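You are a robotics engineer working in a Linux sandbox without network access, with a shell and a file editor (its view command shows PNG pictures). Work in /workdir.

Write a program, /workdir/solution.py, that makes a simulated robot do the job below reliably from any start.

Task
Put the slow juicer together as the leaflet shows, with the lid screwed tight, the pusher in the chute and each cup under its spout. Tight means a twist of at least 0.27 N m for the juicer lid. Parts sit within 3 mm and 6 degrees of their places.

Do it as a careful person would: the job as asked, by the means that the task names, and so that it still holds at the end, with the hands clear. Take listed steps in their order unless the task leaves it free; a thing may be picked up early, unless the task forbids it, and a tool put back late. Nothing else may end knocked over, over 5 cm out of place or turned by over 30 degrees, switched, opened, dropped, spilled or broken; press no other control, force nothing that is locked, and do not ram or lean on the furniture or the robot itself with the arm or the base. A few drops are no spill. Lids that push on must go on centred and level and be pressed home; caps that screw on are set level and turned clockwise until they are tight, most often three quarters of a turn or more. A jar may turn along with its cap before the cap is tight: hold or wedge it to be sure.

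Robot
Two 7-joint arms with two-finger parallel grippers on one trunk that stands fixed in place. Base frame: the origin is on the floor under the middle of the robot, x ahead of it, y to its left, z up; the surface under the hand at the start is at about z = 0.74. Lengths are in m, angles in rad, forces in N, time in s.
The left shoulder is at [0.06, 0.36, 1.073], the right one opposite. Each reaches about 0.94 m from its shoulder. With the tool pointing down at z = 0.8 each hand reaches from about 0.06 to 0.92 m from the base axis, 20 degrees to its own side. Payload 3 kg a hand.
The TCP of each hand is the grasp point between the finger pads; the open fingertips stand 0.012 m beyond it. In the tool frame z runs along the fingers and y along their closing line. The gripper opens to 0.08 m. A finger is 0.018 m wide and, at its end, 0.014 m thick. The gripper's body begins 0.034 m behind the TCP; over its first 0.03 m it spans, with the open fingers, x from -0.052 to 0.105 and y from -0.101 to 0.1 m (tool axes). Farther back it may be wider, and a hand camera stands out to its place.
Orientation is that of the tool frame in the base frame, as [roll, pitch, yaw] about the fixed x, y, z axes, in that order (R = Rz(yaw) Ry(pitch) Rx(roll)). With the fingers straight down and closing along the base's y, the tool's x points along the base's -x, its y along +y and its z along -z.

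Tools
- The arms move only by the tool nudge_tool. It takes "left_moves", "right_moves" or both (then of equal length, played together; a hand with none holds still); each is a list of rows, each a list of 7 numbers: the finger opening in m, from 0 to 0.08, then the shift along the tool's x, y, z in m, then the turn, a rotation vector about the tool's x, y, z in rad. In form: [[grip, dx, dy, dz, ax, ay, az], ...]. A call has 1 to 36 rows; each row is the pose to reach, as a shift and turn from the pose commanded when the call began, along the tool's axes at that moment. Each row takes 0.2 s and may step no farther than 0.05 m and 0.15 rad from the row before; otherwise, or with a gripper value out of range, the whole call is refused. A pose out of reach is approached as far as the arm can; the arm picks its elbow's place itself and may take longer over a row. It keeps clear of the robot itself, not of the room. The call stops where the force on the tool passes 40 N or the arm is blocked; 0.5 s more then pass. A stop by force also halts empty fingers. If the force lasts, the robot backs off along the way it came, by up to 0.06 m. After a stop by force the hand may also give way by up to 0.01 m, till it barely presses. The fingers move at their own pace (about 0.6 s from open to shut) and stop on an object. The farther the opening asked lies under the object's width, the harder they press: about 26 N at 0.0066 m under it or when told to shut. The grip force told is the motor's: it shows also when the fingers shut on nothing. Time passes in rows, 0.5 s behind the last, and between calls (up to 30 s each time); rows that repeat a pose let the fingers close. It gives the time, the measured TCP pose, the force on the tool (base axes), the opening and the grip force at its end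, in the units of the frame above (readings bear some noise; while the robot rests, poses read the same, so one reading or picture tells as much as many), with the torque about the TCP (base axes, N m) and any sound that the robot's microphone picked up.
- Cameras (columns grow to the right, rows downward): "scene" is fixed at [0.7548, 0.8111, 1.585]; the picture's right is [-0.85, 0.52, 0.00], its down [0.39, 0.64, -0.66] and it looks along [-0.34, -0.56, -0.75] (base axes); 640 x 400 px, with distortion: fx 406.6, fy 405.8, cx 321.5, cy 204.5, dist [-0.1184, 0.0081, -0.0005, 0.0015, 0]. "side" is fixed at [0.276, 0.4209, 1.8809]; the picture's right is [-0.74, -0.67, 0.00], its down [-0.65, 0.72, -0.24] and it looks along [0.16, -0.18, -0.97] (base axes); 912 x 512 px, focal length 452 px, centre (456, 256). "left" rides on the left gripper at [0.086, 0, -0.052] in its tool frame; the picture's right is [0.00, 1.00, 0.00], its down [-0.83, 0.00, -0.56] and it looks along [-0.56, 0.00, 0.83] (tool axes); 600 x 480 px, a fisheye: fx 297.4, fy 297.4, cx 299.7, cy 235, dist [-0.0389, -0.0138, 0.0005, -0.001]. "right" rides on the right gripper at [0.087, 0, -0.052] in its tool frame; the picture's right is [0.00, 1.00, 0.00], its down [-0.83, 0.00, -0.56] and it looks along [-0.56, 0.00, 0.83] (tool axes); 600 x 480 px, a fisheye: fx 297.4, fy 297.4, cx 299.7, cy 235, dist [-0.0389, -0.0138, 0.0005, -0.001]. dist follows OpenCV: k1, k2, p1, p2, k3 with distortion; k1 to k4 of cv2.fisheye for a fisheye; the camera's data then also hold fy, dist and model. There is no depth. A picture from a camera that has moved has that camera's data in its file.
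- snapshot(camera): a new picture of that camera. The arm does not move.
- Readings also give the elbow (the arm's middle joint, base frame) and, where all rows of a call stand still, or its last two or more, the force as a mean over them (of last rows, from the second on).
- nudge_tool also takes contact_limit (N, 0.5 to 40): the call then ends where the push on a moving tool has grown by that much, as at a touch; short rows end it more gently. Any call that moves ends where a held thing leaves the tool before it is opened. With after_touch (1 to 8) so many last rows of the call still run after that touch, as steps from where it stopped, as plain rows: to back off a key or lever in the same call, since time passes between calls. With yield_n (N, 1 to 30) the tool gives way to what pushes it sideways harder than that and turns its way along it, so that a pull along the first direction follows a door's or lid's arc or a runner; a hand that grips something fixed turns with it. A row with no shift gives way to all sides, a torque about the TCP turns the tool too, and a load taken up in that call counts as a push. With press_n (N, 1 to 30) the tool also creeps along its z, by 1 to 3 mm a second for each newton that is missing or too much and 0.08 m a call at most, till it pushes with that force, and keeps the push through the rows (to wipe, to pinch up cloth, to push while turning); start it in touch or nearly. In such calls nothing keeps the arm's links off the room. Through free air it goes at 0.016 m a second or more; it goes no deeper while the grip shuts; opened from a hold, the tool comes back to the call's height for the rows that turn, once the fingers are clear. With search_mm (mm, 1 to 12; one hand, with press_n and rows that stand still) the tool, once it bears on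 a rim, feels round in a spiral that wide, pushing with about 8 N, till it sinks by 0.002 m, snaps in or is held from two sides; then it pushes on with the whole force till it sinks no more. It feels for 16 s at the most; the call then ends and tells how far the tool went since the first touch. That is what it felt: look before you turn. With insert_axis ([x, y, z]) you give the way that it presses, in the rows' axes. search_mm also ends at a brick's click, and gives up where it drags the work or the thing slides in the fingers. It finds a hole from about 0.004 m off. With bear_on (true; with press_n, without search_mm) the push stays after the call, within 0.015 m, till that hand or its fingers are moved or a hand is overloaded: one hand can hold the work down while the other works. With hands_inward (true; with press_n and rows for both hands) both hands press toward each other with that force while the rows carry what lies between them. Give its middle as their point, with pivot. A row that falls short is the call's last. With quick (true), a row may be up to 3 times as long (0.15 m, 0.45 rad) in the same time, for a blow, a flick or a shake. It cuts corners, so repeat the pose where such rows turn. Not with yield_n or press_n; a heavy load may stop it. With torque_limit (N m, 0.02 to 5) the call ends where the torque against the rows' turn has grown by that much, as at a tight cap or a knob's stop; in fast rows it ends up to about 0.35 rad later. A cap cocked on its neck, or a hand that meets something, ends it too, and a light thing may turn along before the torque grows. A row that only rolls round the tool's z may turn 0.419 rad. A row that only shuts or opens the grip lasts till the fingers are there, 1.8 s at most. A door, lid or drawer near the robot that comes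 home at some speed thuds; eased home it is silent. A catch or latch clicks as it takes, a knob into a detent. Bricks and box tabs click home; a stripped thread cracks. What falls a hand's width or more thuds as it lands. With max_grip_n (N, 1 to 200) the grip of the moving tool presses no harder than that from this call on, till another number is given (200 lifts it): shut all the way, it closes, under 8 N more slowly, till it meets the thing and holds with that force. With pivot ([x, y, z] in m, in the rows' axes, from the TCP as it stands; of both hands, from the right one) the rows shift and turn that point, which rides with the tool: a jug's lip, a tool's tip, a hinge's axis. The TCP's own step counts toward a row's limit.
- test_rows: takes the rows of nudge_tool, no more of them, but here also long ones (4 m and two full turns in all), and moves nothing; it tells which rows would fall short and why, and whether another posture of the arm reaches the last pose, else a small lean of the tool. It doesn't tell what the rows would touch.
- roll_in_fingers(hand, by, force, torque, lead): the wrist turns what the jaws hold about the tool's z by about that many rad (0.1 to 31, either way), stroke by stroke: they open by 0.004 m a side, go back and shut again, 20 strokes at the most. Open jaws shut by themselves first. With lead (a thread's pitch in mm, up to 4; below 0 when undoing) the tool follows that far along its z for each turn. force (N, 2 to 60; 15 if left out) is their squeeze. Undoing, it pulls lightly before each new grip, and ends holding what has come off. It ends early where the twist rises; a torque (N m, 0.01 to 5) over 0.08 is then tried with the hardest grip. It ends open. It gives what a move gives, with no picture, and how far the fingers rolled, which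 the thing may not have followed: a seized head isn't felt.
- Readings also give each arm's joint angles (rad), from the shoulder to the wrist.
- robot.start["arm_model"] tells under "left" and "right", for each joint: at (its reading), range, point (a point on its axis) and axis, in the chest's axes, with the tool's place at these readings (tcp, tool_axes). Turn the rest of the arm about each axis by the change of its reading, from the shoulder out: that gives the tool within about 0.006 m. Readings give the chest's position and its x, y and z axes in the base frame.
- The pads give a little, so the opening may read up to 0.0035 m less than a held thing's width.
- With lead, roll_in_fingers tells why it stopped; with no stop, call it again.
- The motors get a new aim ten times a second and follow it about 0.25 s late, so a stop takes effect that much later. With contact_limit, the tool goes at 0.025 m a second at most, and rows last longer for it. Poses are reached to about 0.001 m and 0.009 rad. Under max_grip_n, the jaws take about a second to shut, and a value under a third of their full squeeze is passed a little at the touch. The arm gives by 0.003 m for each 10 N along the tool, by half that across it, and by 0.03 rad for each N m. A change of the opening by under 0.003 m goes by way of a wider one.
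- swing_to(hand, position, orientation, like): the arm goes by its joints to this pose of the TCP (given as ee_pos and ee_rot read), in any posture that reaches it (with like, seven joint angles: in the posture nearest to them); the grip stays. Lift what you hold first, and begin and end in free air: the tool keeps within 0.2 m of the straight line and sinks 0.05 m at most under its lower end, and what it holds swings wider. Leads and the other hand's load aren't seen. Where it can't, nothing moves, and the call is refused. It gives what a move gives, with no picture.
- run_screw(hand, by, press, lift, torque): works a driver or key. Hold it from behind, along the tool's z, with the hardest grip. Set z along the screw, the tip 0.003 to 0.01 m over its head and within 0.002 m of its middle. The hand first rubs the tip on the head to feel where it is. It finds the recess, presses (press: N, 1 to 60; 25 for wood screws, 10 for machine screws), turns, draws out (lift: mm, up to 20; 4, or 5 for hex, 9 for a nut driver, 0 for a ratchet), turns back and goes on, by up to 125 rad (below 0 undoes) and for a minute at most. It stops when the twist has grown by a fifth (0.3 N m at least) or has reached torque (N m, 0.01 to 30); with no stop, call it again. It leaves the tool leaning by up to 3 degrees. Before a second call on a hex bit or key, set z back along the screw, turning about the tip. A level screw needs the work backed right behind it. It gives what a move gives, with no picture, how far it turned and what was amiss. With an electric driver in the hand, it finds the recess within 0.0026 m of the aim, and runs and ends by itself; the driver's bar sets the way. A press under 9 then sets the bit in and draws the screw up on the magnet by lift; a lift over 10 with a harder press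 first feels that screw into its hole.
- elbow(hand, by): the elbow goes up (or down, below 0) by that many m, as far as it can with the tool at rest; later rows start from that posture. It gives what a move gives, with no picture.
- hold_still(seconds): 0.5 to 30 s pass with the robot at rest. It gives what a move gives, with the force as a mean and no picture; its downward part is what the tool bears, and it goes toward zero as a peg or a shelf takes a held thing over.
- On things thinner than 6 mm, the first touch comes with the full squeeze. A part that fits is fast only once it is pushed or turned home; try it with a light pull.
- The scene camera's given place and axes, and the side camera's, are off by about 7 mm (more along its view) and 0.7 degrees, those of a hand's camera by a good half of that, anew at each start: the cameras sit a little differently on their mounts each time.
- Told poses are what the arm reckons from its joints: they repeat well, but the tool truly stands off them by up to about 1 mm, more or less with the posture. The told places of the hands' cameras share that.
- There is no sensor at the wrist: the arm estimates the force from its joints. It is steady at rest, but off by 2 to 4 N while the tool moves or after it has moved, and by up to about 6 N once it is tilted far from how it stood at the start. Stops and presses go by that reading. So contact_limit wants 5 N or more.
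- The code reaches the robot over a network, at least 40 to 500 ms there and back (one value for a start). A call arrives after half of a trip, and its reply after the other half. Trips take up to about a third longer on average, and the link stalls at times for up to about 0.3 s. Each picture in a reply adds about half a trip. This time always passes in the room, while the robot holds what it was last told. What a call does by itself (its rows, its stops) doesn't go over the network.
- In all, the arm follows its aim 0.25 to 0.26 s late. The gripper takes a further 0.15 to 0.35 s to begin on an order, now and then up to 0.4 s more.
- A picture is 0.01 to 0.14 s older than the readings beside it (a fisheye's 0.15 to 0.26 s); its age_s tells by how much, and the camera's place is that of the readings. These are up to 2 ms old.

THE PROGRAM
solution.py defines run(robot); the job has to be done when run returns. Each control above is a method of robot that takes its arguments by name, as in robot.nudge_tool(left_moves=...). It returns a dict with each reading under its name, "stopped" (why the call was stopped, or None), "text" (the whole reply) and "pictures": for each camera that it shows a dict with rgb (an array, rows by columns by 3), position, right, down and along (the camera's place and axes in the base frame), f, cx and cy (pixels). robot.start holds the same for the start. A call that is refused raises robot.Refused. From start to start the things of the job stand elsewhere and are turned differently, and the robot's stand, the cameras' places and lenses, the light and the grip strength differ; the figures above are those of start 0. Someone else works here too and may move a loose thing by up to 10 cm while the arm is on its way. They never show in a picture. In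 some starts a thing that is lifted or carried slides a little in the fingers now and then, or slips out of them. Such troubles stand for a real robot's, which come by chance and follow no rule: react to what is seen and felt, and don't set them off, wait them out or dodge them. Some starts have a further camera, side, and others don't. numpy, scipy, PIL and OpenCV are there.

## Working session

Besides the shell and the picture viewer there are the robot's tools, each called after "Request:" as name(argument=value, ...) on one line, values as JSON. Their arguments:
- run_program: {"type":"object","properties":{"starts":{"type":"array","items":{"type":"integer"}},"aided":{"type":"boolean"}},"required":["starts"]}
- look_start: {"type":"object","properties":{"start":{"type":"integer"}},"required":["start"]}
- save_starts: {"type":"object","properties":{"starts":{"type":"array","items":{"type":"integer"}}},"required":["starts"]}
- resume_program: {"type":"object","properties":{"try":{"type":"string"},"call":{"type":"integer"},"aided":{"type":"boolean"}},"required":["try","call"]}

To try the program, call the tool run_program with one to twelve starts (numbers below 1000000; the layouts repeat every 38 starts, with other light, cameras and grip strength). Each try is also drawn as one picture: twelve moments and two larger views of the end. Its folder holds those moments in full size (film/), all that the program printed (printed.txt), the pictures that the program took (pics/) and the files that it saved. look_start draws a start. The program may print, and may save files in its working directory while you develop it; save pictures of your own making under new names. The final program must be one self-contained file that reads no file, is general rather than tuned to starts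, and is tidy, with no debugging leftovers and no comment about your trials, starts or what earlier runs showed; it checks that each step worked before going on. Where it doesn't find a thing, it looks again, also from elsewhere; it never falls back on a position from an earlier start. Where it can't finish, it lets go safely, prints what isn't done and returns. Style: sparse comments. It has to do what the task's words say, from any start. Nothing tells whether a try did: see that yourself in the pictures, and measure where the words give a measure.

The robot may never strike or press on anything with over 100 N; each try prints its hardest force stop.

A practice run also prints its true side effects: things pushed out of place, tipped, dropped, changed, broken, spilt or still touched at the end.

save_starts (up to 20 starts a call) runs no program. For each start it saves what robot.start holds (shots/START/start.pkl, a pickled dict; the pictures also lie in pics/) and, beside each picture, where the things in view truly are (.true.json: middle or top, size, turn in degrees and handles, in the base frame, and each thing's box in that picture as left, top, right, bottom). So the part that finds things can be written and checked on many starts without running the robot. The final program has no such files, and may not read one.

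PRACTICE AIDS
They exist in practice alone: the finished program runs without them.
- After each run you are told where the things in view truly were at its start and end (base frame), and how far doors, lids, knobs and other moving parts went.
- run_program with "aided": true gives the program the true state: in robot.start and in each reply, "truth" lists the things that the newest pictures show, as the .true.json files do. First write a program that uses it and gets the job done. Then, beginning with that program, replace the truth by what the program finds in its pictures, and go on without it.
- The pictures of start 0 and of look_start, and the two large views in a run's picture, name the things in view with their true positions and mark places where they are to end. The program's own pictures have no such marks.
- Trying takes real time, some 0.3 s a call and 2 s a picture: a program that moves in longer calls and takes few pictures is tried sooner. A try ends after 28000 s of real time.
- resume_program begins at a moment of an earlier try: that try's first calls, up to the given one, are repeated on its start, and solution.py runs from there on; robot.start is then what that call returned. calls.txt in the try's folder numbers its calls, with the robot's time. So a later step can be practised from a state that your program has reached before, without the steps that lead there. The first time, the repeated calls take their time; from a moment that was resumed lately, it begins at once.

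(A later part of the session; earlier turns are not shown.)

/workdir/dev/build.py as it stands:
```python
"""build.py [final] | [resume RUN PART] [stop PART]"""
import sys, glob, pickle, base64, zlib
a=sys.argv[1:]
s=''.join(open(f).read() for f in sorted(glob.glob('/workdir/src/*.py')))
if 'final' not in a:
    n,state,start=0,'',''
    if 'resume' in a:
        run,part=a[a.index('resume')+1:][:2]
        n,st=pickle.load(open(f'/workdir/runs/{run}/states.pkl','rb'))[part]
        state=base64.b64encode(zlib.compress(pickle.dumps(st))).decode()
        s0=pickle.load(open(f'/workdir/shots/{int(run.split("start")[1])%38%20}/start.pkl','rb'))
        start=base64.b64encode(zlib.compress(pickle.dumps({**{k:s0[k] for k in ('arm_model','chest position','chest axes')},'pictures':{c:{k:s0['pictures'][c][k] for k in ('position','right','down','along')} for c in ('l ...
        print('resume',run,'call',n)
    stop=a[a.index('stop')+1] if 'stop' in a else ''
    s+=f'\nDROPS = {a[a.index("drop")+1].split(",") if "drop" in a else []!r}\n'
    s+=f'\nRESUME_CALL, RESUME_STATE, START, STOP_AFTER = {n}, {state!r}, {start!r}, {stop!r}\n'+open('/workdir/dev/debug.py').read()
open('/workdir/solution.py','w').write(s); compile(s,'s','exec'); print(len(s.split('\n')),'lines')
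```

```bash
cd /workdir && python3 dev/build.py && cat dev/debug.py
```

```text
1756 lines


# ================= debugging harness (development only)
import pickle, time, base64, traceback, zlib
np.set_printoptions(suppress=True, linewidth=200, precision=3)
TN = {'base': 'slow juicer base', 'bowl': 'juicer bowl', 'cage': 'wiper cage', 'sieve': 'sieve basket', 'seal': 'shaft seal', 'lid': 'juicer lid'}
class D:
    n = RESUME_CALL; clock = 0.0; depth = 0; truth = {}; events = []; job = None; log = None; states = {}; pic = 0; sup = 0; last = None; calls = []; scores = []
def say(*a):
    print('%3d %5.0f' % (D.n, D.clock), '  ' * D.depth, *a, file=D.log, flush=True)
def mm(v): return np.round(np.array(v) * 1000, 1)
def ps(T): return 'p%s t%.1f y%.0f' % (mm(T[:3, 3] - [0, 0, TABLE]), np.degrees(tilt_of(T)), np.degrees(yaw_of(T)))
def tl(T): return 'p%s lean%.0f y%.0f' % (np.round(mm(T[:3, 3] - [0, 0, TABLE])), 180 - np.degrees(tilt_of(T)), np.degrees(yaw_of(T @ frame(R=DOWN))))
def err(part, pose=None):
    pose = part.pose if pose is None else pose
    if pose is None: return 'None'
    t = D.truth.get(TN.get(part.name, part.name)); s = ps(pose)
    if t: s += ' | err%s true t%s y%s' % (np.round(mm(part.centre(pose) - t['centre'])), t['tilt'], t['yaw'])
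    return s
class Spy:
    def __init__(s, robot): s._r = robot; s.start = robot.start; s.Refused = robot.Refused
    def __getattr__(s, name):
        f = getattr(s._r, name)
        def call(**k):
            D.n += 1
            try: r = f(**k)
            except s._r.Refused as e:
                say('REFUSED', name, e); raise
            D.clock = r.get('clock', D.clock); D.last = r
            if name == 'snapshot':
                D.pic = D.n
                D.truth = {t['name']: t for t in (r.get('truth') or [])}
            if name != 'snapshot':
                D.calls.append((D.n, name, k, {a: b for a, b in r.items() if a not in ('pictures', 'truth', 'text')}))
            side = k.get('hand') or ('left' if 'left_moves' in k else 'right')
            feel = {a: b for a, b in k.items() if not a.endswith('moves')}
            if name != 'snapshot' and name != 'test_rows' and (r.get('stopped') or (feel and name != 'swing_to' and feel != {'contact_limit': 10})):
                extra = [l for l in r['text'].split('\n') if 'sound' in l or 'heard' in l]
                say('.', name if name != 'nudge_tool' else '', feel if name == 'nudge_tool' else np.round(np.array(r[side + '_joint angles']) - k.get('like', 0), 2), 'z%.1f' % ((r[side + '_ee_pos'][2] - TABLE) * 1000), 'F', r[side + '_ft_force'], 'T', r[side + '_ft_torque'], 'w', r[side + '_gripper_width'], (r.get('stopped') or '').replace('the force on the tool changed by as much as was asked', 'CONTACT').split(';')[0][:110], *extra)
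            elif name == 'nudge_tool':
                extra = [l for l in r['text'].split('\n') if 'sound' in l or 'heard' in l or 'short' in l]
                if extra: say('.', *extra)
            return r
        return call
def trace(cls, name, after=None, before=None):
    f = getattr(cls, name)
    def g(*a, **k):
        if before: before(*a, **k)
        D.depth += bool(before)
        try: r = f(*a, **k)
        except Trouble as t:
            if not hasattr(t, 'told'): say('TROUBLE in', name, t, 'sup %.2f' % D.sup); t.told = 1
            raise
        finally: D.depth -= bool(before)
        if after: after(r, *a, **k)
        return r
    setattr(cls, name, g)
def event(kind, view, part, pose):
    D.events.append(dict(kind=kind, pic=view.pic, side=view.side, tool=view.tool, opening=view.opening, mount=inverse(view.told) @ view.pose, name=part.name, pose=pose))
    pickle.dump(D.events, open('events.pkl', 'wb'))
def state(job):
    return dict(poses={p.name: p.pose for p in job.named.values()}, seated=[p.name for p in job.seated], boards=[b.pose for b in job.boards], leaflets=[b.pose for b in job.leaflets],
                arms=[dict(camera=a.camera, mount=a.mount, grip=a.grip, parked=a.parked) for a in job.arms])
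def on_assemble(job, part):
    if getattr(D, 'part', None) is not part:
        say('=====', part.name); D.states[part.name] = (D.n, state(job)); pickle.dump(D.states, open('states.pkl', 'wb'))
    D.part = part
def on_look(view, arm, *a):
    view.pic, view.side = D.pic, arm.side
def on_bearings(r, job):
    for p in job.named.values(): say(p.name, err(p))
    for b in job.boards + job.leaflets: say('sheet', ps(b.pose))
    for a in job.arms: say('mount', mm(a.mount[:3, 3]), mm(turn_of(a.mount[:3, :3])))
def on_inspect(views, job, part):
    say('seen', part.name, err(part), 'merit', [round(float(merit(part, part.pose, [v])), 2) for v in views])
    for v in views: event('inspect', v, part, part.pose)
def on_plan(plan, job, part, pose, *a, **k):
    D.plans -= 1
    if D.plans == 0: say('plan', None if plan is None else ('%.1f' % plan.cost, plan.pick.arm.side, tl(pose @ plan.pick.grip), 'seat' if plan.seats else 'RELAY ' + ps(plan.goal), tl(plan.goal @ plan.pick.grip)))
def pre_plan(*a, **k): D.plans += 1
D.plans = 0
_support = support
def support(*a):
    D.sup = _support(*a); return D.sup
def on_take(plan, job, part, *a, **k):
    D.grip = plan.pick.grip; arm = plan.pick.arm
    say('took', part.name, ps(part.pose), 'pre %.2f' % D.sup, 'w %.1f' % (arm.width * 1000), 'q', np.round(arm.joints, 2))
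def follow(shape, expected, others, view, margin, freedom, axes=np.eye(3)):
    poses = [fit(shape, expected, [view], (3, 2, 1.5, 1, 1), freedom, axes)]
    poses += [fit(shape, pose, [view], (10, 8, 6, 4, 3, 2, 1.5, 1, 1), freedom, axes) for pose in [expected] + others]
    scores = np.array([support(shape, pose, [view]) for pose in poses])
    best = scores.argmax() if scores.max() > scores[0] + margin else 0
    D.scores = 's0 %.2f max %.2f k%d' % (scores[0], scores.max(), best)
    return scores[best], poses[best]
def on_gauge(view, job, arm, nested=False):
    part = arm.load; pose = arm.pose @ arm.held; d = arm.held @ D.grip
    say('gaugeN' if nested else 'gauge', err(part, pose), 'slid', mm(apply(arm.held, D.grip[:3, 3])), mm(turn_of(d[:3, :3])).round(), D.scores, 'w %.1f' % (arm.width * 1000))
    event('gauge', view, part, pose)
def on_target(T, job, part, view):
    say('target', mm(T[:2, 3]), 'base', mm(job.base.pose[:2, 3]))
def on_sits(r, job, arm):
    part = D.part
    say('sits', r, err(part), 'off seat', mm(part.pose[:3, 3] - job.seat_of(part)[:3, 3]), D.scores)
    event('sits', D.view, part, part.pose)
def keep_view(view, arm, *a): on_look(view, arm); D.view = view
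trace(Arm, 'look', keep_view)
trace(Job, 'attempt', None, on_assemble)
trace(Job, 'get_bearings', on_bearings)
trace(Job, 'find_base', lambda r, job: say('base', err(job.base, r)))
trace(Job, 'inspect', on_inspect)
trace(Job, 'refresh', lambda r, job, part, views: say('refresh', part.name, r, err(part)))
trace(Job, 'plan', on_plan, pre_plan)
trace(Job, 'take', on_take)
trace(Job, 'gauge', on_gauge)
trace(Job, 'target', on_target)
trace(Job, 'release', on_sits)
trace(Job, 'press_home', lambda r, job, arm, tool: say('pressed', r, 'proud %.1f' % ((arm.pose[2, 3] - tool[2, 3]) * 1000)))
for _n in ('carry', 'put_down', 'insert', 'recover', 'make_room', 'screw', 'find_key', 'grip_afresh'):
    if hasattr(Job, _n): trace(Job, _n, None, (lambda *a, _n=_n, **k: say(_n)) if _n in ('put_down', 'make_room', 'grip_afresh') else None)
if RESUME_STATE:
    def restore(job):
        s = pickle.loads(zlib.decompress(base64.b64decode(RESUME_STATE)))
        for n, T in s['poses'].items(): job.named[n].pose = T
        job.seated = [job.named[n] for n in s['seated']]
        job.boards = [Thing(BOARD_SHAPE, T) for T in s['boards']]; job.leaflets = [Thing(LEAFLET_SHAPE, T) for T in s['leaflets']]
        for a, d in zip(job.arms, s['arms']): a.__dict__.update(d)
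    Job.get_bearings = restore
if DROPS:
    _play = Arm.play; rng = np.random.default_rng(); dropped = set()
    def play(arm, poses, **feel):
        part = arm.load
        if part is not None and len(poses) > 7 and not feel and part.name not in dropped and (DROPS == ['all'] or part.name.split()[0] in DROPS):
            z = np.array([(T @ arm.held)[2, 3] - TABLE for T in poses]); ks = np.flatnonzero(z > 0.07)
            if len(ks):
                dropped.add(part.name); k = min(int(rng.choice(ks)), 33); rows = []
                for i, pose in enumerate(poses[:k + 2]):
                    step = inverse(arm.pose) @ pose
                    rows.append([arm.grip if i < k - 1 else min(0.08, arm.width + 0.008), *step[:3, 3].tolist(), *turn_of(step[:3, :3]).tolist()])
                rows += [rows[-1]] * 2
                if np.linalg.norm(rows[-1][4:]) < 3:
                    say('DROP', part.name, ps(poses[k] @ arm.held))
                    arm.read(arm.robot.nudge_tool(**{arm.side + '_moves': rows[:36]}))
                    return _play(arm, [raised(arm.pose, 0.02), raised(arm.pose, 0.03)] + [raised(arm.pose, 0.03)] * 4)
        return _play(arm, poses, **feel)
    Arm.play = play
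    _attempt = Job.attempt; fails = Counter()
    def go_on(job, part):
        fails[part.name] += 1
        if fails[part.name] > 8 or part.pose is None and fails[part.name] > 1:
            say('GIVEN UP', part.name)
            if part.name in ('bowl', 'cage', 'lid'): raise KeyboardInterrupt
            job.recover(); job.parts.remove(part); return False
        if _attempt(job, part): fails[part.name] = 0; return True
    Job.attempt = go_on
_run = run
def run(robot):
    D.log = open('log.txt', 'w'); t0 = time.time()
    spy = Spy(robot)
    if START:
        s0 = pickle.loads(zlib.decompress(base64.b64decode(START))); spy.start = {**s0, **spy.start, 'pictures': s0['pictures']}
    try: _run(spy)
    except KeyboardInterrupt: pass
    except Exception:
        say(traceback.format_exc()); raise
    pickle.dump(D.calls, open('calls.pkl', 'wb'))
    say('END real %.0f cpu %.0f' % (time.time() - t0, time.process_time()))
```

Request:
run_program(starts=[64,102,56,58,59,62,63,76], aided=true)

```text
start 64: the program ran to its end; ended at 1538 s after 725 calls; force stops 0; side effects: none; picture: runs/023_start64/film.png
truly, at the start (base frame, m): juice cup middle [0.689, -0.257, 0.79], turned 38.0 degrees; pulp cup middle [0.921, -0.373, 0.779], turned -127.0 degrees; juicer bowl middle [0.715, 0.183, 0.777], turned 10.0 degrees; shaft seal middle [0.84, -0.616, 0.745], turned -91.0 degrees; wiper cage middle [0.631, 0.334, 0.782], turned 13.0 degrees; sieve basket middle [0.612, -0.044, 0.778], turned 140.0 degrees; auger middle [0.623, -0.352, 0.793], turned -132.0 degrees; pusher middle [0.867, -0.505, 0.774], turned -130.0 degrees; juicer lid middle [0.815, -0.287, 0.804], turned -90.0 degrees; slow juicer base middle [0.765, -0.05, 0.808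], turned -90.0 degrees; juicer basket board middle [0.741, 0.26, 0.745], turned -95.0 degrees
truly, at the end (base frame, m): juice cup middle [0.765, 0.042, 0.787], turned 101.0 degrees; pulp cup middle [0.766, -0.144, 0.787], turned -20.0 degrees; juicer bowl middle [0.765, -0.051, 0.871], turned -91.0 degrees; shaft seal middle [0.764, -0.05, 0.854], turned 19.0 degrees; wiper cage middle [0.766, -0.05, 0.88], turned -88.0 degrees; sieve basket middle [0.765, -0.05, 0.887], turned -162.0 degrees; auger middle [0.765, -0.05, 0.901], turned -149.0 degrees; pusher middle [0.766, -0.05, 0.985], turned -79.0 degrees; juicer lid middle [0.765, -0.051, 0.94], turned 162.0 degrees
bowl: the bowl slipped out of the fingers
lid: the lid slipped out of the fingers
lid: the lid slipped out of the fingers
lid: the lid slipped out of the fingers
lid: the lid slipped out of the fingers
lid: the lid slipped out of the fingers
lid: the lid slipped out of the fingers

start 102: the program ran to its end; ended at 802 s after 391 calls; force stops 0; side effects: none; picture: runs/023_start102/film.png
truly, at the start (base frame, m): juice cup middle [0.689, -0.257, 0.79], turned 38.0 degrees; pulp cup middle [0.921, -0.373, 0.779], turned -127.0 degrees; juicer bowl middle [0.715, 0.183, 0.777], turned 10.0 degrees; shaft seal middle [0.84, -0.616, 0.745], turned -91.0 degrees; wiper cage middle [0.631, 0.334, 0.782], turned 13.0 degrees; sieve basket middle [0.612, -0.044, 0.778], turned 140.0 degrees; auger middle [0.623, -0.352, 0.793], turned -132.0 degrees; pusher middle [0.867, -0.505, 0.774], turned -130.0 degrees; juicer lid middle [0.815, -0.287, 0.804], turned -90.0 degrees; juicer lid board middle [0.74, -0.342, 0.745], turned -90.0 degrees
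truly, at the end (base frame, m): juice cup middle [0.765, 0.042, 0.787], turned 114.0 degrees; pulp cup middle [0.765, -0.144, 0.787], turned -32.0 degrees; juicer bowl middle [0.765, -0.051, 0.871], turned -91.0 degrees; shaft seal middle [0.765, -0.05, 0.854], turned 68.0 degrees; wiper cage middle [0.765, -0.051, 0.88], turned -91.0 degrees; sieve basket middle [0.766, -0.051, 0.887], turned -172.0 degrees; auger middle [0.765, -0.05, 0.901], turned -146.0 degrees; pusher middle [0.766, -0.05, 0.985], turned -83.0 degrees; juicer lid middle [0.765, -0.051, 0.94], turned 152.0 degrees
pusher: the pusher has moved

start 56: the program ran to its end; ended at 680 s after 390 calls; force stops 0; side effects: none; picture: runs/023_start56/film.png
truly, at the start (base frame, m): juice cup middle [0.585, -0.292, 0.79], turned 134.0 degrees; pulp cup middle [0.424, -0.518, 0.779], turned -164.0 degrees; juicer bowl middle [0.661, 0.289, 0.777], turned 80.0 degrees; shaft seal middle [0.606, -0.549, 0.745], turned 143.0 degrees; wiper cage middle [0.457, 0.33, 0.782], turned -159.0 degrees; sieve basket middle [0.462, 0.205, 0.789], turned -8.0 degrees; auger middle [0.695, -0.153, 0.782], turned -26.0 degrees; pusher middle [0.441, -0.402, 0.785], turned -57.0 degrees; juicer lid middle [0.722, -0.373, 0.8], turned -118.0 degrees; slow juicer base middle [0.565, -0.05, 0.808], turned -90.0 degrees; juicer lid board middle [0.54, -0.342, 0.745], turned -90.0 degrees; juicer basket board middle [0.555, 0.246, 0.745], turned -83.0 degrees; bearing block middle [0.845, 0.227, 1.419], turned -90.0 degrees
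truly, at the end (base frame, m): juice cup middle [0.566, 0.042, 0.787], turned 71.0 degrees; pulp cup middle [0.565, -0.141, 0.787], turned -4.0 degrees; juicer bowl middle [0.565, -0.051, 0.871], turned -91.0 degrees; shaft seal middle [0.565, -0.05, 0.854], turned 132.0 degrees; wiper cage middle [0.565, -0.051, 0.88], turned 179.0 degrees; sieve basket middle [0.566, -0.051, 0.887], turned -23.0 degrees; auger middle [0.565, -0.05, 0.901], turned -93.0 degrees; pusher middle [0.565, -0.051, 0.985], turned -27.0 degrees; juicer lid middle [0.565, -0.051, 0.94], turned 150.0 degrees
juice cup: the juice cup slipped out of the fingers
pulp cup: the pulp cup has moved

start 58: the program ran to its end; ended at 779 s after 398 calls; force stops 0; side effects: none; picture: runs/023_start58/film.png
truly, at the start (base frame, m): juice cup middle [0.356, 0.071, 0.779], turned -7.0 degrees; pulp cup middle [0.333, -0.334, 0.779], turned -29.0 degrees; juicer bowl middle [0.576, 0.225, 0.777], turned 155.0 degrees; shaft seal middle [0.313, -0.184, 0.745], turned 113.0 degrees; wiper cage middle [0.402, 0.369, 0.782], turned -119.0 degrees; sieve basket middle [0.372, 0.219, 0.789], turned 157.0 degrees; auger middle [0.427, -0.38, 0.793], turned 58.0 degrees; pusher middle [0.413, -0.18, 0.785], turned 180.0 degrees; juicer lid middle [0.615, -0.259, 0.804], turned -175.0 degrees; juicer lid board middle [0.515, -0.289, 0.745], turned -93.0 degrees; thumb nut middle [0.805, -0.337, 1.419], turned -90.0 degrees; slow juicer base middle [0.515, 0.0, 0.808], turned -90.0 degrees; juicer basket board middle [0.488, 0.297, 0.745], turned -96.0 degrees; slow juicer leaflet middle [0.792, 0.029, 0.873], turned -90.0 degrees
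truly, at the end (base frame, m): juice cup middle [0.515, 0.092, 0.787], turned -35.0 degrees; pulp cup middle [0.515, -0.093, 0.787], turned -91.0 degrees; juicer bowl middle [0.515, -0.001, 0.871], turned -91.0 degrees; shaft seal middle [0.514, 0.0, 0.854], turned 54.0 degrees; wiper cage middle [0.515, -0.001, 0.88], turned 179.0 degrees; sieve basket middle [0.515, -0.002, 0.887], turned 141.0 degrees; auger middle [0.515, 0.0, 0.901], turned 92.0 degrees; pusher middle [0.515, -0.001, 0.985], turned -161.0 degrees; juicer lid middle [0.515, -0.001, 0.94], turned 97.0 degrees
pulp cup: the pulp cup slipped out of the fingers
pulp cup: the pulp cup slipped out of the fingers

start 59: the program ran to its end; ended at 615 s after 373 calls; force stops 0; side effects: none; picture: runs/023_start59/film.png
truly, at the start (base frame, m): juice cup middle [0.336, -0.046, 0.779], turned -2.0 degrees; pulp cup middle [0.327, -0.347, 0.79], turned 122.0 degrees; juicer bowl middle [0.587, 0.215, 0.777], turned 80.0 degrees; shaft seal middle [0.765, -0.475, 0.745], turned -164.0 degrees; wiper cage middle [0.42, 0.359, 0.782], turned 71.0 degrees; sieve basket middle [0.331, 0.056, 0.778], turned -19.0 degrees; auger middle [0.36, -0.171, 0.782], turned -80.0 degrees; pusher middle [0.359, -0.437, 0.785], turned 121.0 degrees; juicer lid middle [0.504, -0.44, 0.804], turned -157.0 degrees; juicer basket board middle [0.495, 0.263, 0.745], turned -90.0 degrees; thumb nut middle [0.805, -0.387, 1.419], turned -90.0 degrees; thumb nut middle [0.805, -0.447, 1.419], turned -90.0 degrees; bearing block middle [0.795, 0.227, 1.419], turned -90.0 degrees; bearing block middle [0.837, 0.227, 1.419], turned -90.0 degrees; slow juicer base middle [0.515, -0.05, 0.808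], turned -90.0 degrees; slow juicer leaflet middle [0.826, -0.051, 0.873], turned -93.0 degrees
truly, at the end (base frame, m): juice cup middle [0.514, 0.043, 0.787], turned -32.0 degrees; pulp cup middle [0.515, -0.144, 0.787], turned 55.0 degrees; juicer bowl middle [0.515, -0.051, 0.871], turned -91.0 degrees; shaft seal middle [0.515, -0.05, 0.854], turned -128.0 degrees; wiper cage middle [0.516, -0.05, 0.88], turned -1.0 degrees; sieve basket middle [0.516, -0.05, 0.887], turned -16.0 degrees; auger middle [0.515, -0.05, 0.901], turned -33.0 degrees; pusher middle [0.515, -0.05, 0.985], turned -167.0 degrees; juicer lid middle [0.515, -0.051, 0.94], turned 108.0 degrees
seal: the fingers missed the seal

start 62: the program ran to its end; ended at 1116 s after 613 calls; force stops 0; side effects: none; picture: runs/023_start62/film.png
truly, at the start (base frame, m): juice cup middle [0.4, -0.151, 0.779], turned -33.0 degrees; pulp cup middle [0.412, -0.525, 0.779], turned 172.0 degrees; juicer bowl middle [0.628, 0.332, 0.777], turned 78.0 degrees; shaft seal middle [0.386, -0.404, 0.756], turned 46.0 degrees; wiper cage middle [0.451, 0.431, 0.779], turned -91.0 degrees; sieve basket middle [0.419, 0.013, 0.778], turned -76.0 degrees; auger middle [0.611, -0.553, 0.768], turned 64.0 degrees; pusher middle [0.501, -0.353, 0.785], turned -109.0 degrees; juicer lid middle [0.634, -0.333, 0.804], turned 162.0 degrees; juicer lid board middle [0.528, -0.338, 0.745], turned -91.0 degrees; juicer basket board middle [0.524, 0.275, 0.745], turned -96.0 degrees; bearing block middle [0.845, 0.227, 1.419], turned -90.0 degrees; slow juicer base middle [0.565, -0.05, 0.808], turned -90.0 degrees; bearing block middle [0.887, 0.227, 1.419], turned -90.0 degrees
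truly, at the end (base frame, m): juice cup middle [0.565, 0.042, 0.787], turned -17.0 degrees; pulp cup middle [0.566, -0.142, 0.787], turned 64.0 degrees; juicer bowl middle [0.565, -0.051, 0.871], turned -91.0 degrees; shaft seal middle [0.565, -0.051, 0.854], turned 29.0 degrees; wiper cage middle [0.565, -0.052, 0.88], turned 179.0 degrees; sieve basket middle [0.565, -0.051, 0.887], turned -123.0 degrees; auger middle [0.565, -0.05, 0.901], turned 150.0 degrees; pusher middle [0.566, -0.051, 0.985], turned -94.0 degrees; juicer lid middle [0.565, -0.051, 0.94], turned 112.0 degrees
pulp cup: the pulp cup slipped out of the fingers
bowl: the bowl slipped out of the fingers
bowl: the bowl slipped out of the fingers
auger: the auger slipped out of the fingers
pusher: the pusher slipped out of the fingers

start 63: the program ran to its end; ended at 645 s after 354 calls; force stops 0; side effects: none; picture: runs/023_start63/film.png
truly, at the start (base frame, m): juice cup middle [0.408, -0.163, 0.779], turned 52.0 degrees; pulp cup middle [0.56, -0.435, 0.79], turned -150.0 degrees; juicer bowl middle [0.668, 0.264, 0.776], turned -5.0 degrees; shaft seal middle [0.508, -0.644, 0.745], turned 44.0 degrees; wiper cage middle [0.394, 0.338, 0.782], turned 5.0 degrees; sieve basket middle [0.397, 0.115, 0.789], turned -26.0 degrees; auger middle [0.681, -0.458, 0.793], turned 176.0 degrees; pusher middle [0.361, -0.443, 0.774], turned -154.0 degrees; juicer lid middle [0.666, -0.287, 0.804], turned -10.0 degrees; juicer lid board middle [0.535, -0.353, 0.745], turned -90.0 degrees; juicer basket board middle [0.506, 0.229, 0.745], turned -91.0 degrees; bearing block middle [0.845, 0.227, 1.419], turned -90.0 degrees; slow juicer base middle [0.565, -0.05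, 0.808], turned -90.0 degrees; bearing block middle [0.887, 0.227, 1.419], turned -90.0 degrees
truly, at the end (base frame, m): juice cup middle [0.565, 0.043, 0.787], turned 61.0 degrees; pulp cup middle [0.565, -0.141, 0.787], turned -80.0 degrees; juicer bowl middle [0.565, -0.051, 0.871], turned -91.0 degrees; shaft seal middle [0.565, -0.05, 0.854], turned -167.0 degrees; wiper cage middle [0.565, -0.051, 0.88], turned -1.0 degrees; sieve basket middle [0.565, -0.051, 0.887], turned -17.0 degrees; auger middle [0.565, -0.05, 0.901], turned -150.0 degrees; pusher middle [0.565, -0.051, 0.985], turned -94.0 degrees; juicer lid middle [0.565, -0.051, 0.94], turned -113.0 degrees
auger: the auger slipped out of the fingers

start 76: the program ran to its end; ended at 577 s after 342 calls; force stops 0; side effects: none; picture: runs/023_start76/film.png
truly, at the start (base frame, m): juice cup middle [0.412, 0.205, 0.779], turned 163.0 degrees; pulp cup middle [0.461, -0.335, 0.784], turned 4.0 degrees; juicer bowl middle [0.587, 0.519, 0.777], turned -108.0 degrees; shaft seal middle [0.597, -0.292, 0.756], turned -62.0 degrees; wiper cage middle [0.397, 0.506, 0.782], turned -108.0 degrees; sieve basket middle [0.401, 0.344, 0.789], turned -49.0 degrees; auger middle [0.689, -0.273, 0.782], turned -69.0 degrees; pusher middle [0.365, -0.332, 0.774], turned -109.0 degrees; juicer lid middle [0.544, -0.14, 0.804], turned 81.0 degrees; juicer basket board middle [0.518, 0.414, 0.745], turned -97.0 degrees; slow juicer base middle [0.565, 0.1, 0.808], turned -90.0 degrees; juicer lid board middle [0.519, -0.182, 0.745], turned -93.0 degrees
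truly, at the end (base frame, m): juice cup middle [0.565, 0.192, 0.787], turned 122.0 degrees; pulp cup middle [0.565, 0.009, 0.787], turned 87.0 degrees; juicer bowl middle [0.565, 0.101, 0.871], turned -91.0 degrees; shaft seal middle [0.565, 0.101, 0.854], turned 43.0 degrees; wiper cage middle [0.565, 0.101, 0.88], turned 179.0 degrees; sieve basket middle [0.565, 0.1, 0.887], turned -78.0 degrees; auger middle [0.565, 0.1, 0.901], turned -36.0 degrees; pusher middle [0.566, 0.101, 0.985], turned -49.0 degrees; juicer lid middle [0.565, 0.101, 0.94], turned -30.0 degrees
```

```bash
cd /workdir && awk '/===== lid/{p=1} p' runs/023_start64/log.txt | grep -v "target\|refresh" | cut -c1-210 | head -120
```

```text
348   557  ===== lid
354   565    seen lid p[ 815.4 -285.1   10.6] t0.0 y-20 | err[ 0.  2. -0.] true t0 y-90.0 merit [0.6, 0.59]
354   565    plan ('0.3', 'right', 'p[ 815. -285.  105.] lean0 y52', 'seat', 'p[766. -48. 245.] lean0 y-144')
360   574    took lid p[ 815.5 -285.1   10.5] t0.0 y-20 pre 0.57 w 44.5 q [ 0.06  0.95  0.06  1.2  -0.06  0.99 -0.78]
365   586    gauge p[765.7 -46.4 182.8] t1.0 y144 | err[-0.  2. -0.] true t0 y74.0 slid [-0.3  1.  19.1] [ 1. -3.  1.] s0 0.16 max 0.57 k2 w 44.5
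365   586    plan ('0.4', 'right', 'p[ 816. -286.  124.] lean1 y52', 'seat', 'p[765. -47. 264.] lean1 y-144')
368   593    gauge p[764.8 -46.5 202.8] t1.0 y144 | err[-0.  2. -0.] true t0 y74.0 slid [-0.3  1.1 19.1] [ 2. -3.  0.] s0 0.57 max 0.57 k0 w 44.5
370   595    gauge p[765.7 -48.4 176.2] t0.1 y144 | err[ 0.  2. -1.] true t1 y74.0 slid [-0.3  1.1 19.2] [ 1. -3. -2.] s0 0.58 max 0.58 k0 w 44.5
371   598    .  {'contact_limit': 8} z264.2 F [-0.9, -0.1, 4.9] T [0.18, 0.06, -0.05] w 0.0441 
372   598    gaugeN p[765.3 -48.3 151.1] t1.1 y144 | err[-0.  2.  0.] true t0 y74.0 slid [-0.4  1.  19.2] [-0. -6.  0.] s0 0.61 max 0.61 k0 w 44.1
373   606    .  {'press_n': 5, 'torque_limit': 0.45} z262.5 F [-2.3, 2.4, 5.5] T [0.04, 0.23, 0.13] w 0.0441 
374   613    .  {'press_n': 5, 'torque_limit': 0.45} z260.6 F [-0.2, 2.6, 3.2] T [0.15, -0.05, 0.07] w 0.0441 
375   620    .  {'press_n': 5, 'torque_limit': 0.45} z259.3 F [0.5, -0.3, -0.4] T [0.22, 0.08, 0.06] w 0.0437 stopped in row 25 (right hand): the torque grew by the amount asked
375   620    grip_afresh
379   629    .  {'press_n': 5} z259.9 F [-3.7, -1.2, 4.0] T [0.32, 0.04, 0.48] w 0.0445 
380   630    .  {'press_n': 5} z260.1 F [-5.7, -0.7, 5.8] T [0.3, 0.1, 0.2] w 0.0448 
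381   639    .  {'press_n': 5, 'torque_limit': 0.45} z259.2 F [-0.8, 1.1, 5.0] T [0.12, 0.19, 0.4] w 0.0445 
382   640    .  {'press_n': 5} z259.3 F [-2.5, 0.6, 5.5] T [0.16, 0.09, 0.42] w 0.0448 
383   641    .  {'press_n': 5} z259.3 F [-2.5, -1.0, 5.6] T [0.24, 0.01, 0.27] w 0.0448 
384   643    .  {'press_n': 5, 'torque_limit': 0.45} z259.2 F [-1.2, 1.7, 5.4] T [0.12, -0.11, 0.49] w 0.0437 
384   643    grip_afresh
388   652    .  {'press_n': 5} z255.2 F [-3.6, 1.4, 4.3] T [0.23, 0.06, 0.26] w 0.0448 
389   660    .  {'press_n': 5, 'torque_limit': 0.45} z253.7 F [-1.7, -0.2, 0.2] T [0.17, 0.1, 0.0] w 0.0 stopped in row 33 (right hand): the held thing left the tool
389   660    TROUBLE in screw the lid slipped out of the fingers sup 0.09
396   671    seen lid p[765.5 -48.6 146.2] t0.0 y-89 | err[ 0.  1. -1.] true t0 y163.0 merit [0.51, 0.55]
396   671  ===== juice cup
408   722    seen juice cup p[764.3  43.3   6.8] t0.3 y-91 | err[-1.  1. -1.] true t0 y101.0 merit [0.75, 0.69]
408   722  ===== pulp cup
420   744    seen pulp cup p[ 766.1 -142.4    7.3] t0.2 y-91 | err[ 0.  2. -1.] true t0 y-20.0 merit [0.65, 0.76]
420   744  ===== lid
426   755    seen lid p[765.9 -48.7 146.3] t0.2 y-88 | err[ 1.  1. -1.] true t0 y163.0 merit [0.59, 0.58]
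426   755    plan ('0.8', 'right', 'p[766. -49. 240.] lean0 y74', 'seat', 'p[766. -48. 245.] lean0 y-144')
432   793    took lid p[765.4 -48.  146.2] t0.2 y-88 pre 0.63 w 44.8 q [ 0.3   0.86  0.2   1.01 -0.16  1.28 -0.81]
433   795    .  {'press_n': 5, 'torque_limit': 0.45} z239.7 F [-1.2, -1.0, -0.8] T [0.22, 0.16, 0.12] w 0.0441 stopped in row 7 (right hand): the torque grew by the amount asked
434   796    .  {'press_n': 5} z239.6 F [-2.1, -1.8, 6.2] T [0.08, 0.12, 0.57] w 0.0441 
435   797    .  {'press_n': 5} z239.1 F [-1.4, -1.7, 5.1] T [0.09, 0.16, 0.57] w 0.0445 
436   798    .  {'press_n': 5} z239.4 F [3.5, 0.9, 5.1] T [0.08, 0.09, 0.57] w 0.0448 
437   799    .  {'press_n': 5} z240.0 F [3.3, 0.8, 6.5] T [0.15, 0.1, 0.45] w 0.0448 
438   800    .  {'press_n': 5} z239.9 F [3.0, 0.9, 6.2] T [0.28, 0.18, 0.3] w 0.0448 
439   802    .  {'press_n': 5, 'torque_limit': 0.45} z239.3 F [0.7, -0.1, -0.4] T [0.07, 0.21, 0.04] w 0.0445 stopped in row 7 (right hand): the torque grew by the amount asked
440   803    .  {'press_n': 5} z239.2 F [2.7, -1.0, 3.7] T [0.09, 0.11, 0.51] w 0.0448 
441   804    .  {'press_n': 5} z239.6 F [4.1, -1.7, 4.7] T [0.17, 0.2, 0.4] w 0.0448 
442   805    .  {'press_n': 5} z239.8 F [3.9, -1.7, 5.7] T [0.05, -0.03, 0.21] w 0.0445 
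443   808    .  {'press_n': 5, 'torque_limit': 0.45} z238.6 F [-0.2, -1.7, -0.7] T [0.05, 0.0, -0.11] w 0.0 stopped in row 14 (right hand): the held thing left the tool
443   808    TROUBLE in screw the lid slipped out of the fingers sup 0.63
450   818    seen lid p[765.7 -47.9 146.2] t0.1 y-87 | err[ 1.  2. -1.] true t0 y163.0 merit [0.53, 0.52]
450   818  ===== juice cup
461   867    seen juice cup p[764.4  43.7   6.7] t0.3 y-89 | err[-1.  1. -1.] true t0 y101.0 merit [0.77, 0.66]
461   867  ===== pulp cup
473   889    seen pulp cup p[ 765.9 -142.1    7.3] t0.2 y-93 | err[-0.  2. -1.] true t0 y-20.0 merit [0.64, 0.76]
473   889  ===== lid
479   900    seen lid p[765.5 -48.  146.6] t0.1 y-90 | err[ 0.  2. -0.] true t0 y163.0 merit [0.61, 0.58]
479   900    plan ('0.8', 'right', 'p[765. -48. 241.] lean0 y72', 'seat', 'p[766. -47. 245.] lean0 y-144')
485   927    took lid p[765.2 -47.7 146.3] t0.1 y-90 pre 0.60 w 44.8 q [ 0.3   0.86  0.2   1.02 -0.16  1.28 -0.77]
486   929    .  {'press_n': 5, 'torque_limit': 0.45} z239.4 F [1.2, -0.3, -1.1] T [0.3, 0.37, -0.04] w 0.0441 stopped in row 6 (right hand): the torque grew by the amount asked
487   930    .  {'press_n': 5} z239.4 F [3.2, -1.6, 6.2] T [0.28, 0.38, 0.6] w 0.0441 
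488   931    .  {'press_n': 5} z239.3 F [4.0, -0.6, 5.5] T [0.17, 0.28, 0.49] w 0.0445 
489   932    .  {'press_n': 5} z239.2 F [3.2, -1.1, 5.3] T [0.02, 0.24, 0.58] w 0.0448 
490   933    .  {'press_n': 5} z239.3 F [3.8, -1.1, 6.0] T [0.12, 0.28, 0.45] w 0.0448 
491   934    .  {'press_n': 5} z239.4 F [3.4, -0.2, 6.0] T [0.15, 0.2, 0.25] w 0.0448 
492   936    .  {'press_n': 5, 'torque_limit': 0.45} z239.3 F [1.3, -0.7, -0.9] T [0.22, 0.01, -0.1] w 0.0445 stopped in row 7 (right hand): the torque grew by the amount asked
493   937    .  {'press_n': 5} z239.0 F [3.1, -2.8, 5.3] T [-0.01, 0.25, 0.46] w 0.0445 
494   938    .  {'press_n': 5} z239.4 F [4.4, -2.3, 5.3] T [0.13, 0.14, 0.4] w 0.0448 
495   939    .  {'press_n': 5} z239.7 F [4.7, -1.6, 5.8] T [0.07, 0.0, 0.21] w 0.0448 
496   942    .  {'press_n': 5, 'torque_limit': 0.45} z242.1 F [0.7, -1.7, 0.6] T [0.09, 0.06, 0.11] w 0.0 stopped in row 15 (right hand): the held thing left the tool
496   942    TROUBLE in screw the lid slipped out of the fingers sup 0.60
503   952    seen lid p[765.6 -44.4 151. ] t5.4 y-92 | err[ 0.  1. -1.] true t5 y162.0 merit [0.55, 0.57]
503   952  ===== juice cup
514  1001    seen juice cup p[764.   43.9   6.5] t0.6 y-91 | err[-1.  2. -2.] true t0 y101.0 merit [0.72, 0.62]
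514  1001  ===== pulp cup
526  1023    seen pulp cup p[ 765.8 -142.4    7.2] t0.3 y-85 | err[-0.  2. -1.] true t0 y-20.0 merit [0.66, 0.79]
526  1023  ===== lid
532  1034    seen lid p[765.2 -44.5 151. ] t5.4 y-91 | err[-0.  1. -1.] true t5 y162.0 merit [0.49, 0.5]
532  1034    plan ('1.2', 'right', 'p[768. -36. 246.] lean6 y53', 'RELAY p[595.4 -47.4   0. ] t0.0 y-112', 'p[595. -47.  95.] lean10 y32')
538  1072    took lid p[765.8 -43.9 150.8] t5.3 y-92 pre 0.57 w 44.5 q [ 0.32  0.79  0.17  1.14 -0.12  1.12 -0.43]
539  1073    .  {'press_n': 5, 'torque_limit': 0.45} z244.9 F [-0.3, -2.0, -0.3] T [0.34, -0.01, 0.06] w 0.0448 stopped in row 3 (right hand): the torque grew by the amount asked
540  1074    .  {'press_n': 5} z244.6 F [-0.7, -2.7, 5.0] T [0.14, 0.05, 0.55] w 0.0448 
541  1075    .  {'press_n': 5} z244.5 F [-0.3, -1.9, 4.4] T [0.12, -0.13, 0.52] w 0.0448 
542  1076    .  {'press_n': 5} z244.2 F [-0.1, -4.3, 3.7] T [0.02, -0.06, 0.2] w 0.0448 
543  1080    .  {'press_n': 5, 'torque_limit': 0.45} z241.4 F [0.8, -1.5, -0.2] T [0.18, 0.23, -0.06] w 0.0 stopped in row 17 (right hand): the held thing left the tool
543  1080    TROUBLE in screw the lid slipped out of the fingers sup 0.57
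550  1089    seen lid p[764.7 -47.5 146.1] t0.1 y-89 | err[-0.  1. -1.] true t0 y164.0 merit [0.54, 0.57]
550  1089  ===== juice cup
561  1138    seen juice cup p[764.2  43.3   6.7] t0.2 y-90 | err[-1.  1. -1.] true t0 y101.0 merit [0.75, 0.68]
561  1138  ===== pulp cup
573  1160    seen pulp cup p[ 765.6 -142.5    7.5] t0.3 y-94 | err[-0.  1. -0.] true t0 y-20.0 merit [0.63, 0.81]
573  1160  ===== lid
579  1171    seen lid p[764.9 -47.9 146.3] t0.2 y-90 | err[-0.  1. -1.] true t0 y164.0 merit [0.58, 0.57]
579  1171    plan ('0.7', 'right', 'p[765. -48. 240.] lean0 y72', 'seat', 'p[765. -48. 245.] lean0 y-144')
585  1209    took lid p[764.7 -47.4 146.1] t0.2 y-90 pre 0.62 w 44.8 q [ 0.3   0.86  0.21  1.02 -0.16  1.28 -0.78]
586  1210    .  {'press_n': 5, 'torque_limit': 0.45} z240.4 F [-0.8, -0.2, 0.0] T [0.04, 0.1, -0.04] w 0.0448 stopped in row 3 (right hand): the torque grew by the amount asked
587  1211    .  {'press_n': 5} z240.4 F [0.2, -1.4, 4.5] T [0.18, 0.16, 0.27] w 0.0448 
588  1213    .  {'press_n': 5, 'torque_limit': 0.45} z240.2 F [0.6, -0.3, 0.5] T [0.23, 0.05, -0.16] w 0.0445 stopped in row 6 (right hand): the torque grew by the amount asked
589  1214    .  {'press_n': 5} z239.8 F [2.9, -0.4, 4.4] T [-0.06, 0.02, 0.52] w 0.0445 
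590  1215    .  {'press_n': 5} z240.1 F [3.5, -0.2, 4.4] T [0.21, 0.03, 0.43] w 0.0445 
591  1216    .  {'press_n': 5} z240.6 F [4.1, -0.2, 5.3] T [0.06, 0.01, 0.51] w 0.0448 
592  1217    .  {'press_n': 5} z241.1 F [4.2, -0.6, 4.8] T [0.0, -0.06, 0.21] w 0.0445 
593  1221    .  {'press_n': 5, 'torque_limit': 0.45} z243.3 F [0.5, -1.7, -0.1] T [0.16, 0.17, -0.01] w 0.0 stopped in row 15 (right hand): the held thing left the tool
593  1221    TROUBLE in screw the lid slipped out of the fingers sup 0.62
600  1230    seen lid p[764.3 -47.8 146.1] t0.2 y-89 | err[ 0.  1. -1.] true t0 y164.0 merit [0.5, 0.55]
600  1230  ===== juice cup
610  1278    seen juice cup p[764.1  44.8   7.1] t0.5 y-90 | err[-1.  2. -1.] true t0 y101.0 merit [0.75, 0.68]
610  1278  ===== pulp cup
622  1300    seen pulp cup p[ 765.8 -142.9    8.3] t0.2 y-93 | err[-0.  1.  0.] true t0 y-20.0 merit [0.62, 0.79]
622  1300  ===== lid
628  1311    seen lid p[765.  -47.8 146. ] t0.1 y-90 | err[ 1.  1. -1.] true t0 y164.0 merit [0.6, 0.59]
628  1311    plan ('0.8', 'right', 'p[765. -48. 240.] lean0 y72', 'seat', 'p[765. -47. 245.] lean0 y-144')
634  1334    took lid p[764.4 -47.4 145.9] t0.1 y-90 pre 0.64 w 44.8 q [ 0.38  0.84  0.06  1.03 -0.04  1.27 -0.82]
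635  1337    .  {'press_n': 5, 'torque_limit': 0.45} z239.9 F [0.2, -0.1, 0.7] T [0.11, 0.08, 0.0] w 0.0445 stopped in row 8 (right hand): the torque grew by the amount asked
636  1338    .  {'press_n': 5} z239.7 F [3.0, -0.8, 4.2] T [0.28, 0.07, 0.62] w 0.0445 
637  1339    .  {'press_n': 5} z240.1 F [2.9, -0.6, 5.2] T [0.12, 0.08, 0.51] w 0.0448 
638  1340    .  {'press_n': 5} z240.6 F [4.3, -0.2, 5.6] T [0.18, -0.03, 0.46] w 0.0448 
639  1340    .  {'press_n': 5} z241.2 F [4.5, -0.4, 6.0] T [0.1, 0.02, 0.21] w 0.0445 
640  1344    .  {'press_n': 5, 'torque_limit': 0.45} z245.6 F [2.0, -0.9, 2.7] T [0.11, -0.03, -0.09] w 0.027 stopped in row 15 (right hand): the torque grew by the amount asked
641  1345    .  {'press_n': 5} z243.7 F [1.8, -0.8, 3.6] T [0.2, 0.18, -0.04] w 0.0 
641  1345    TROUBLE in screw the lid slipped out of the fingers sup 0.64
648  1355    seen lid p[765.4 -48.9 146.2] t0.1 y-88 | err[ 0.  1. -1.] true t0 y163.0 merit [0.53, 0.54]
648  1355  ===== juice cup
659  1404    seen juice cup p[764.   43.4   7.7] t0.4 y-88 | err[-1.  1. -0.] true t0 y101.0 merit [0.75, 0.66]
659  1404  ===== pulp cup
```

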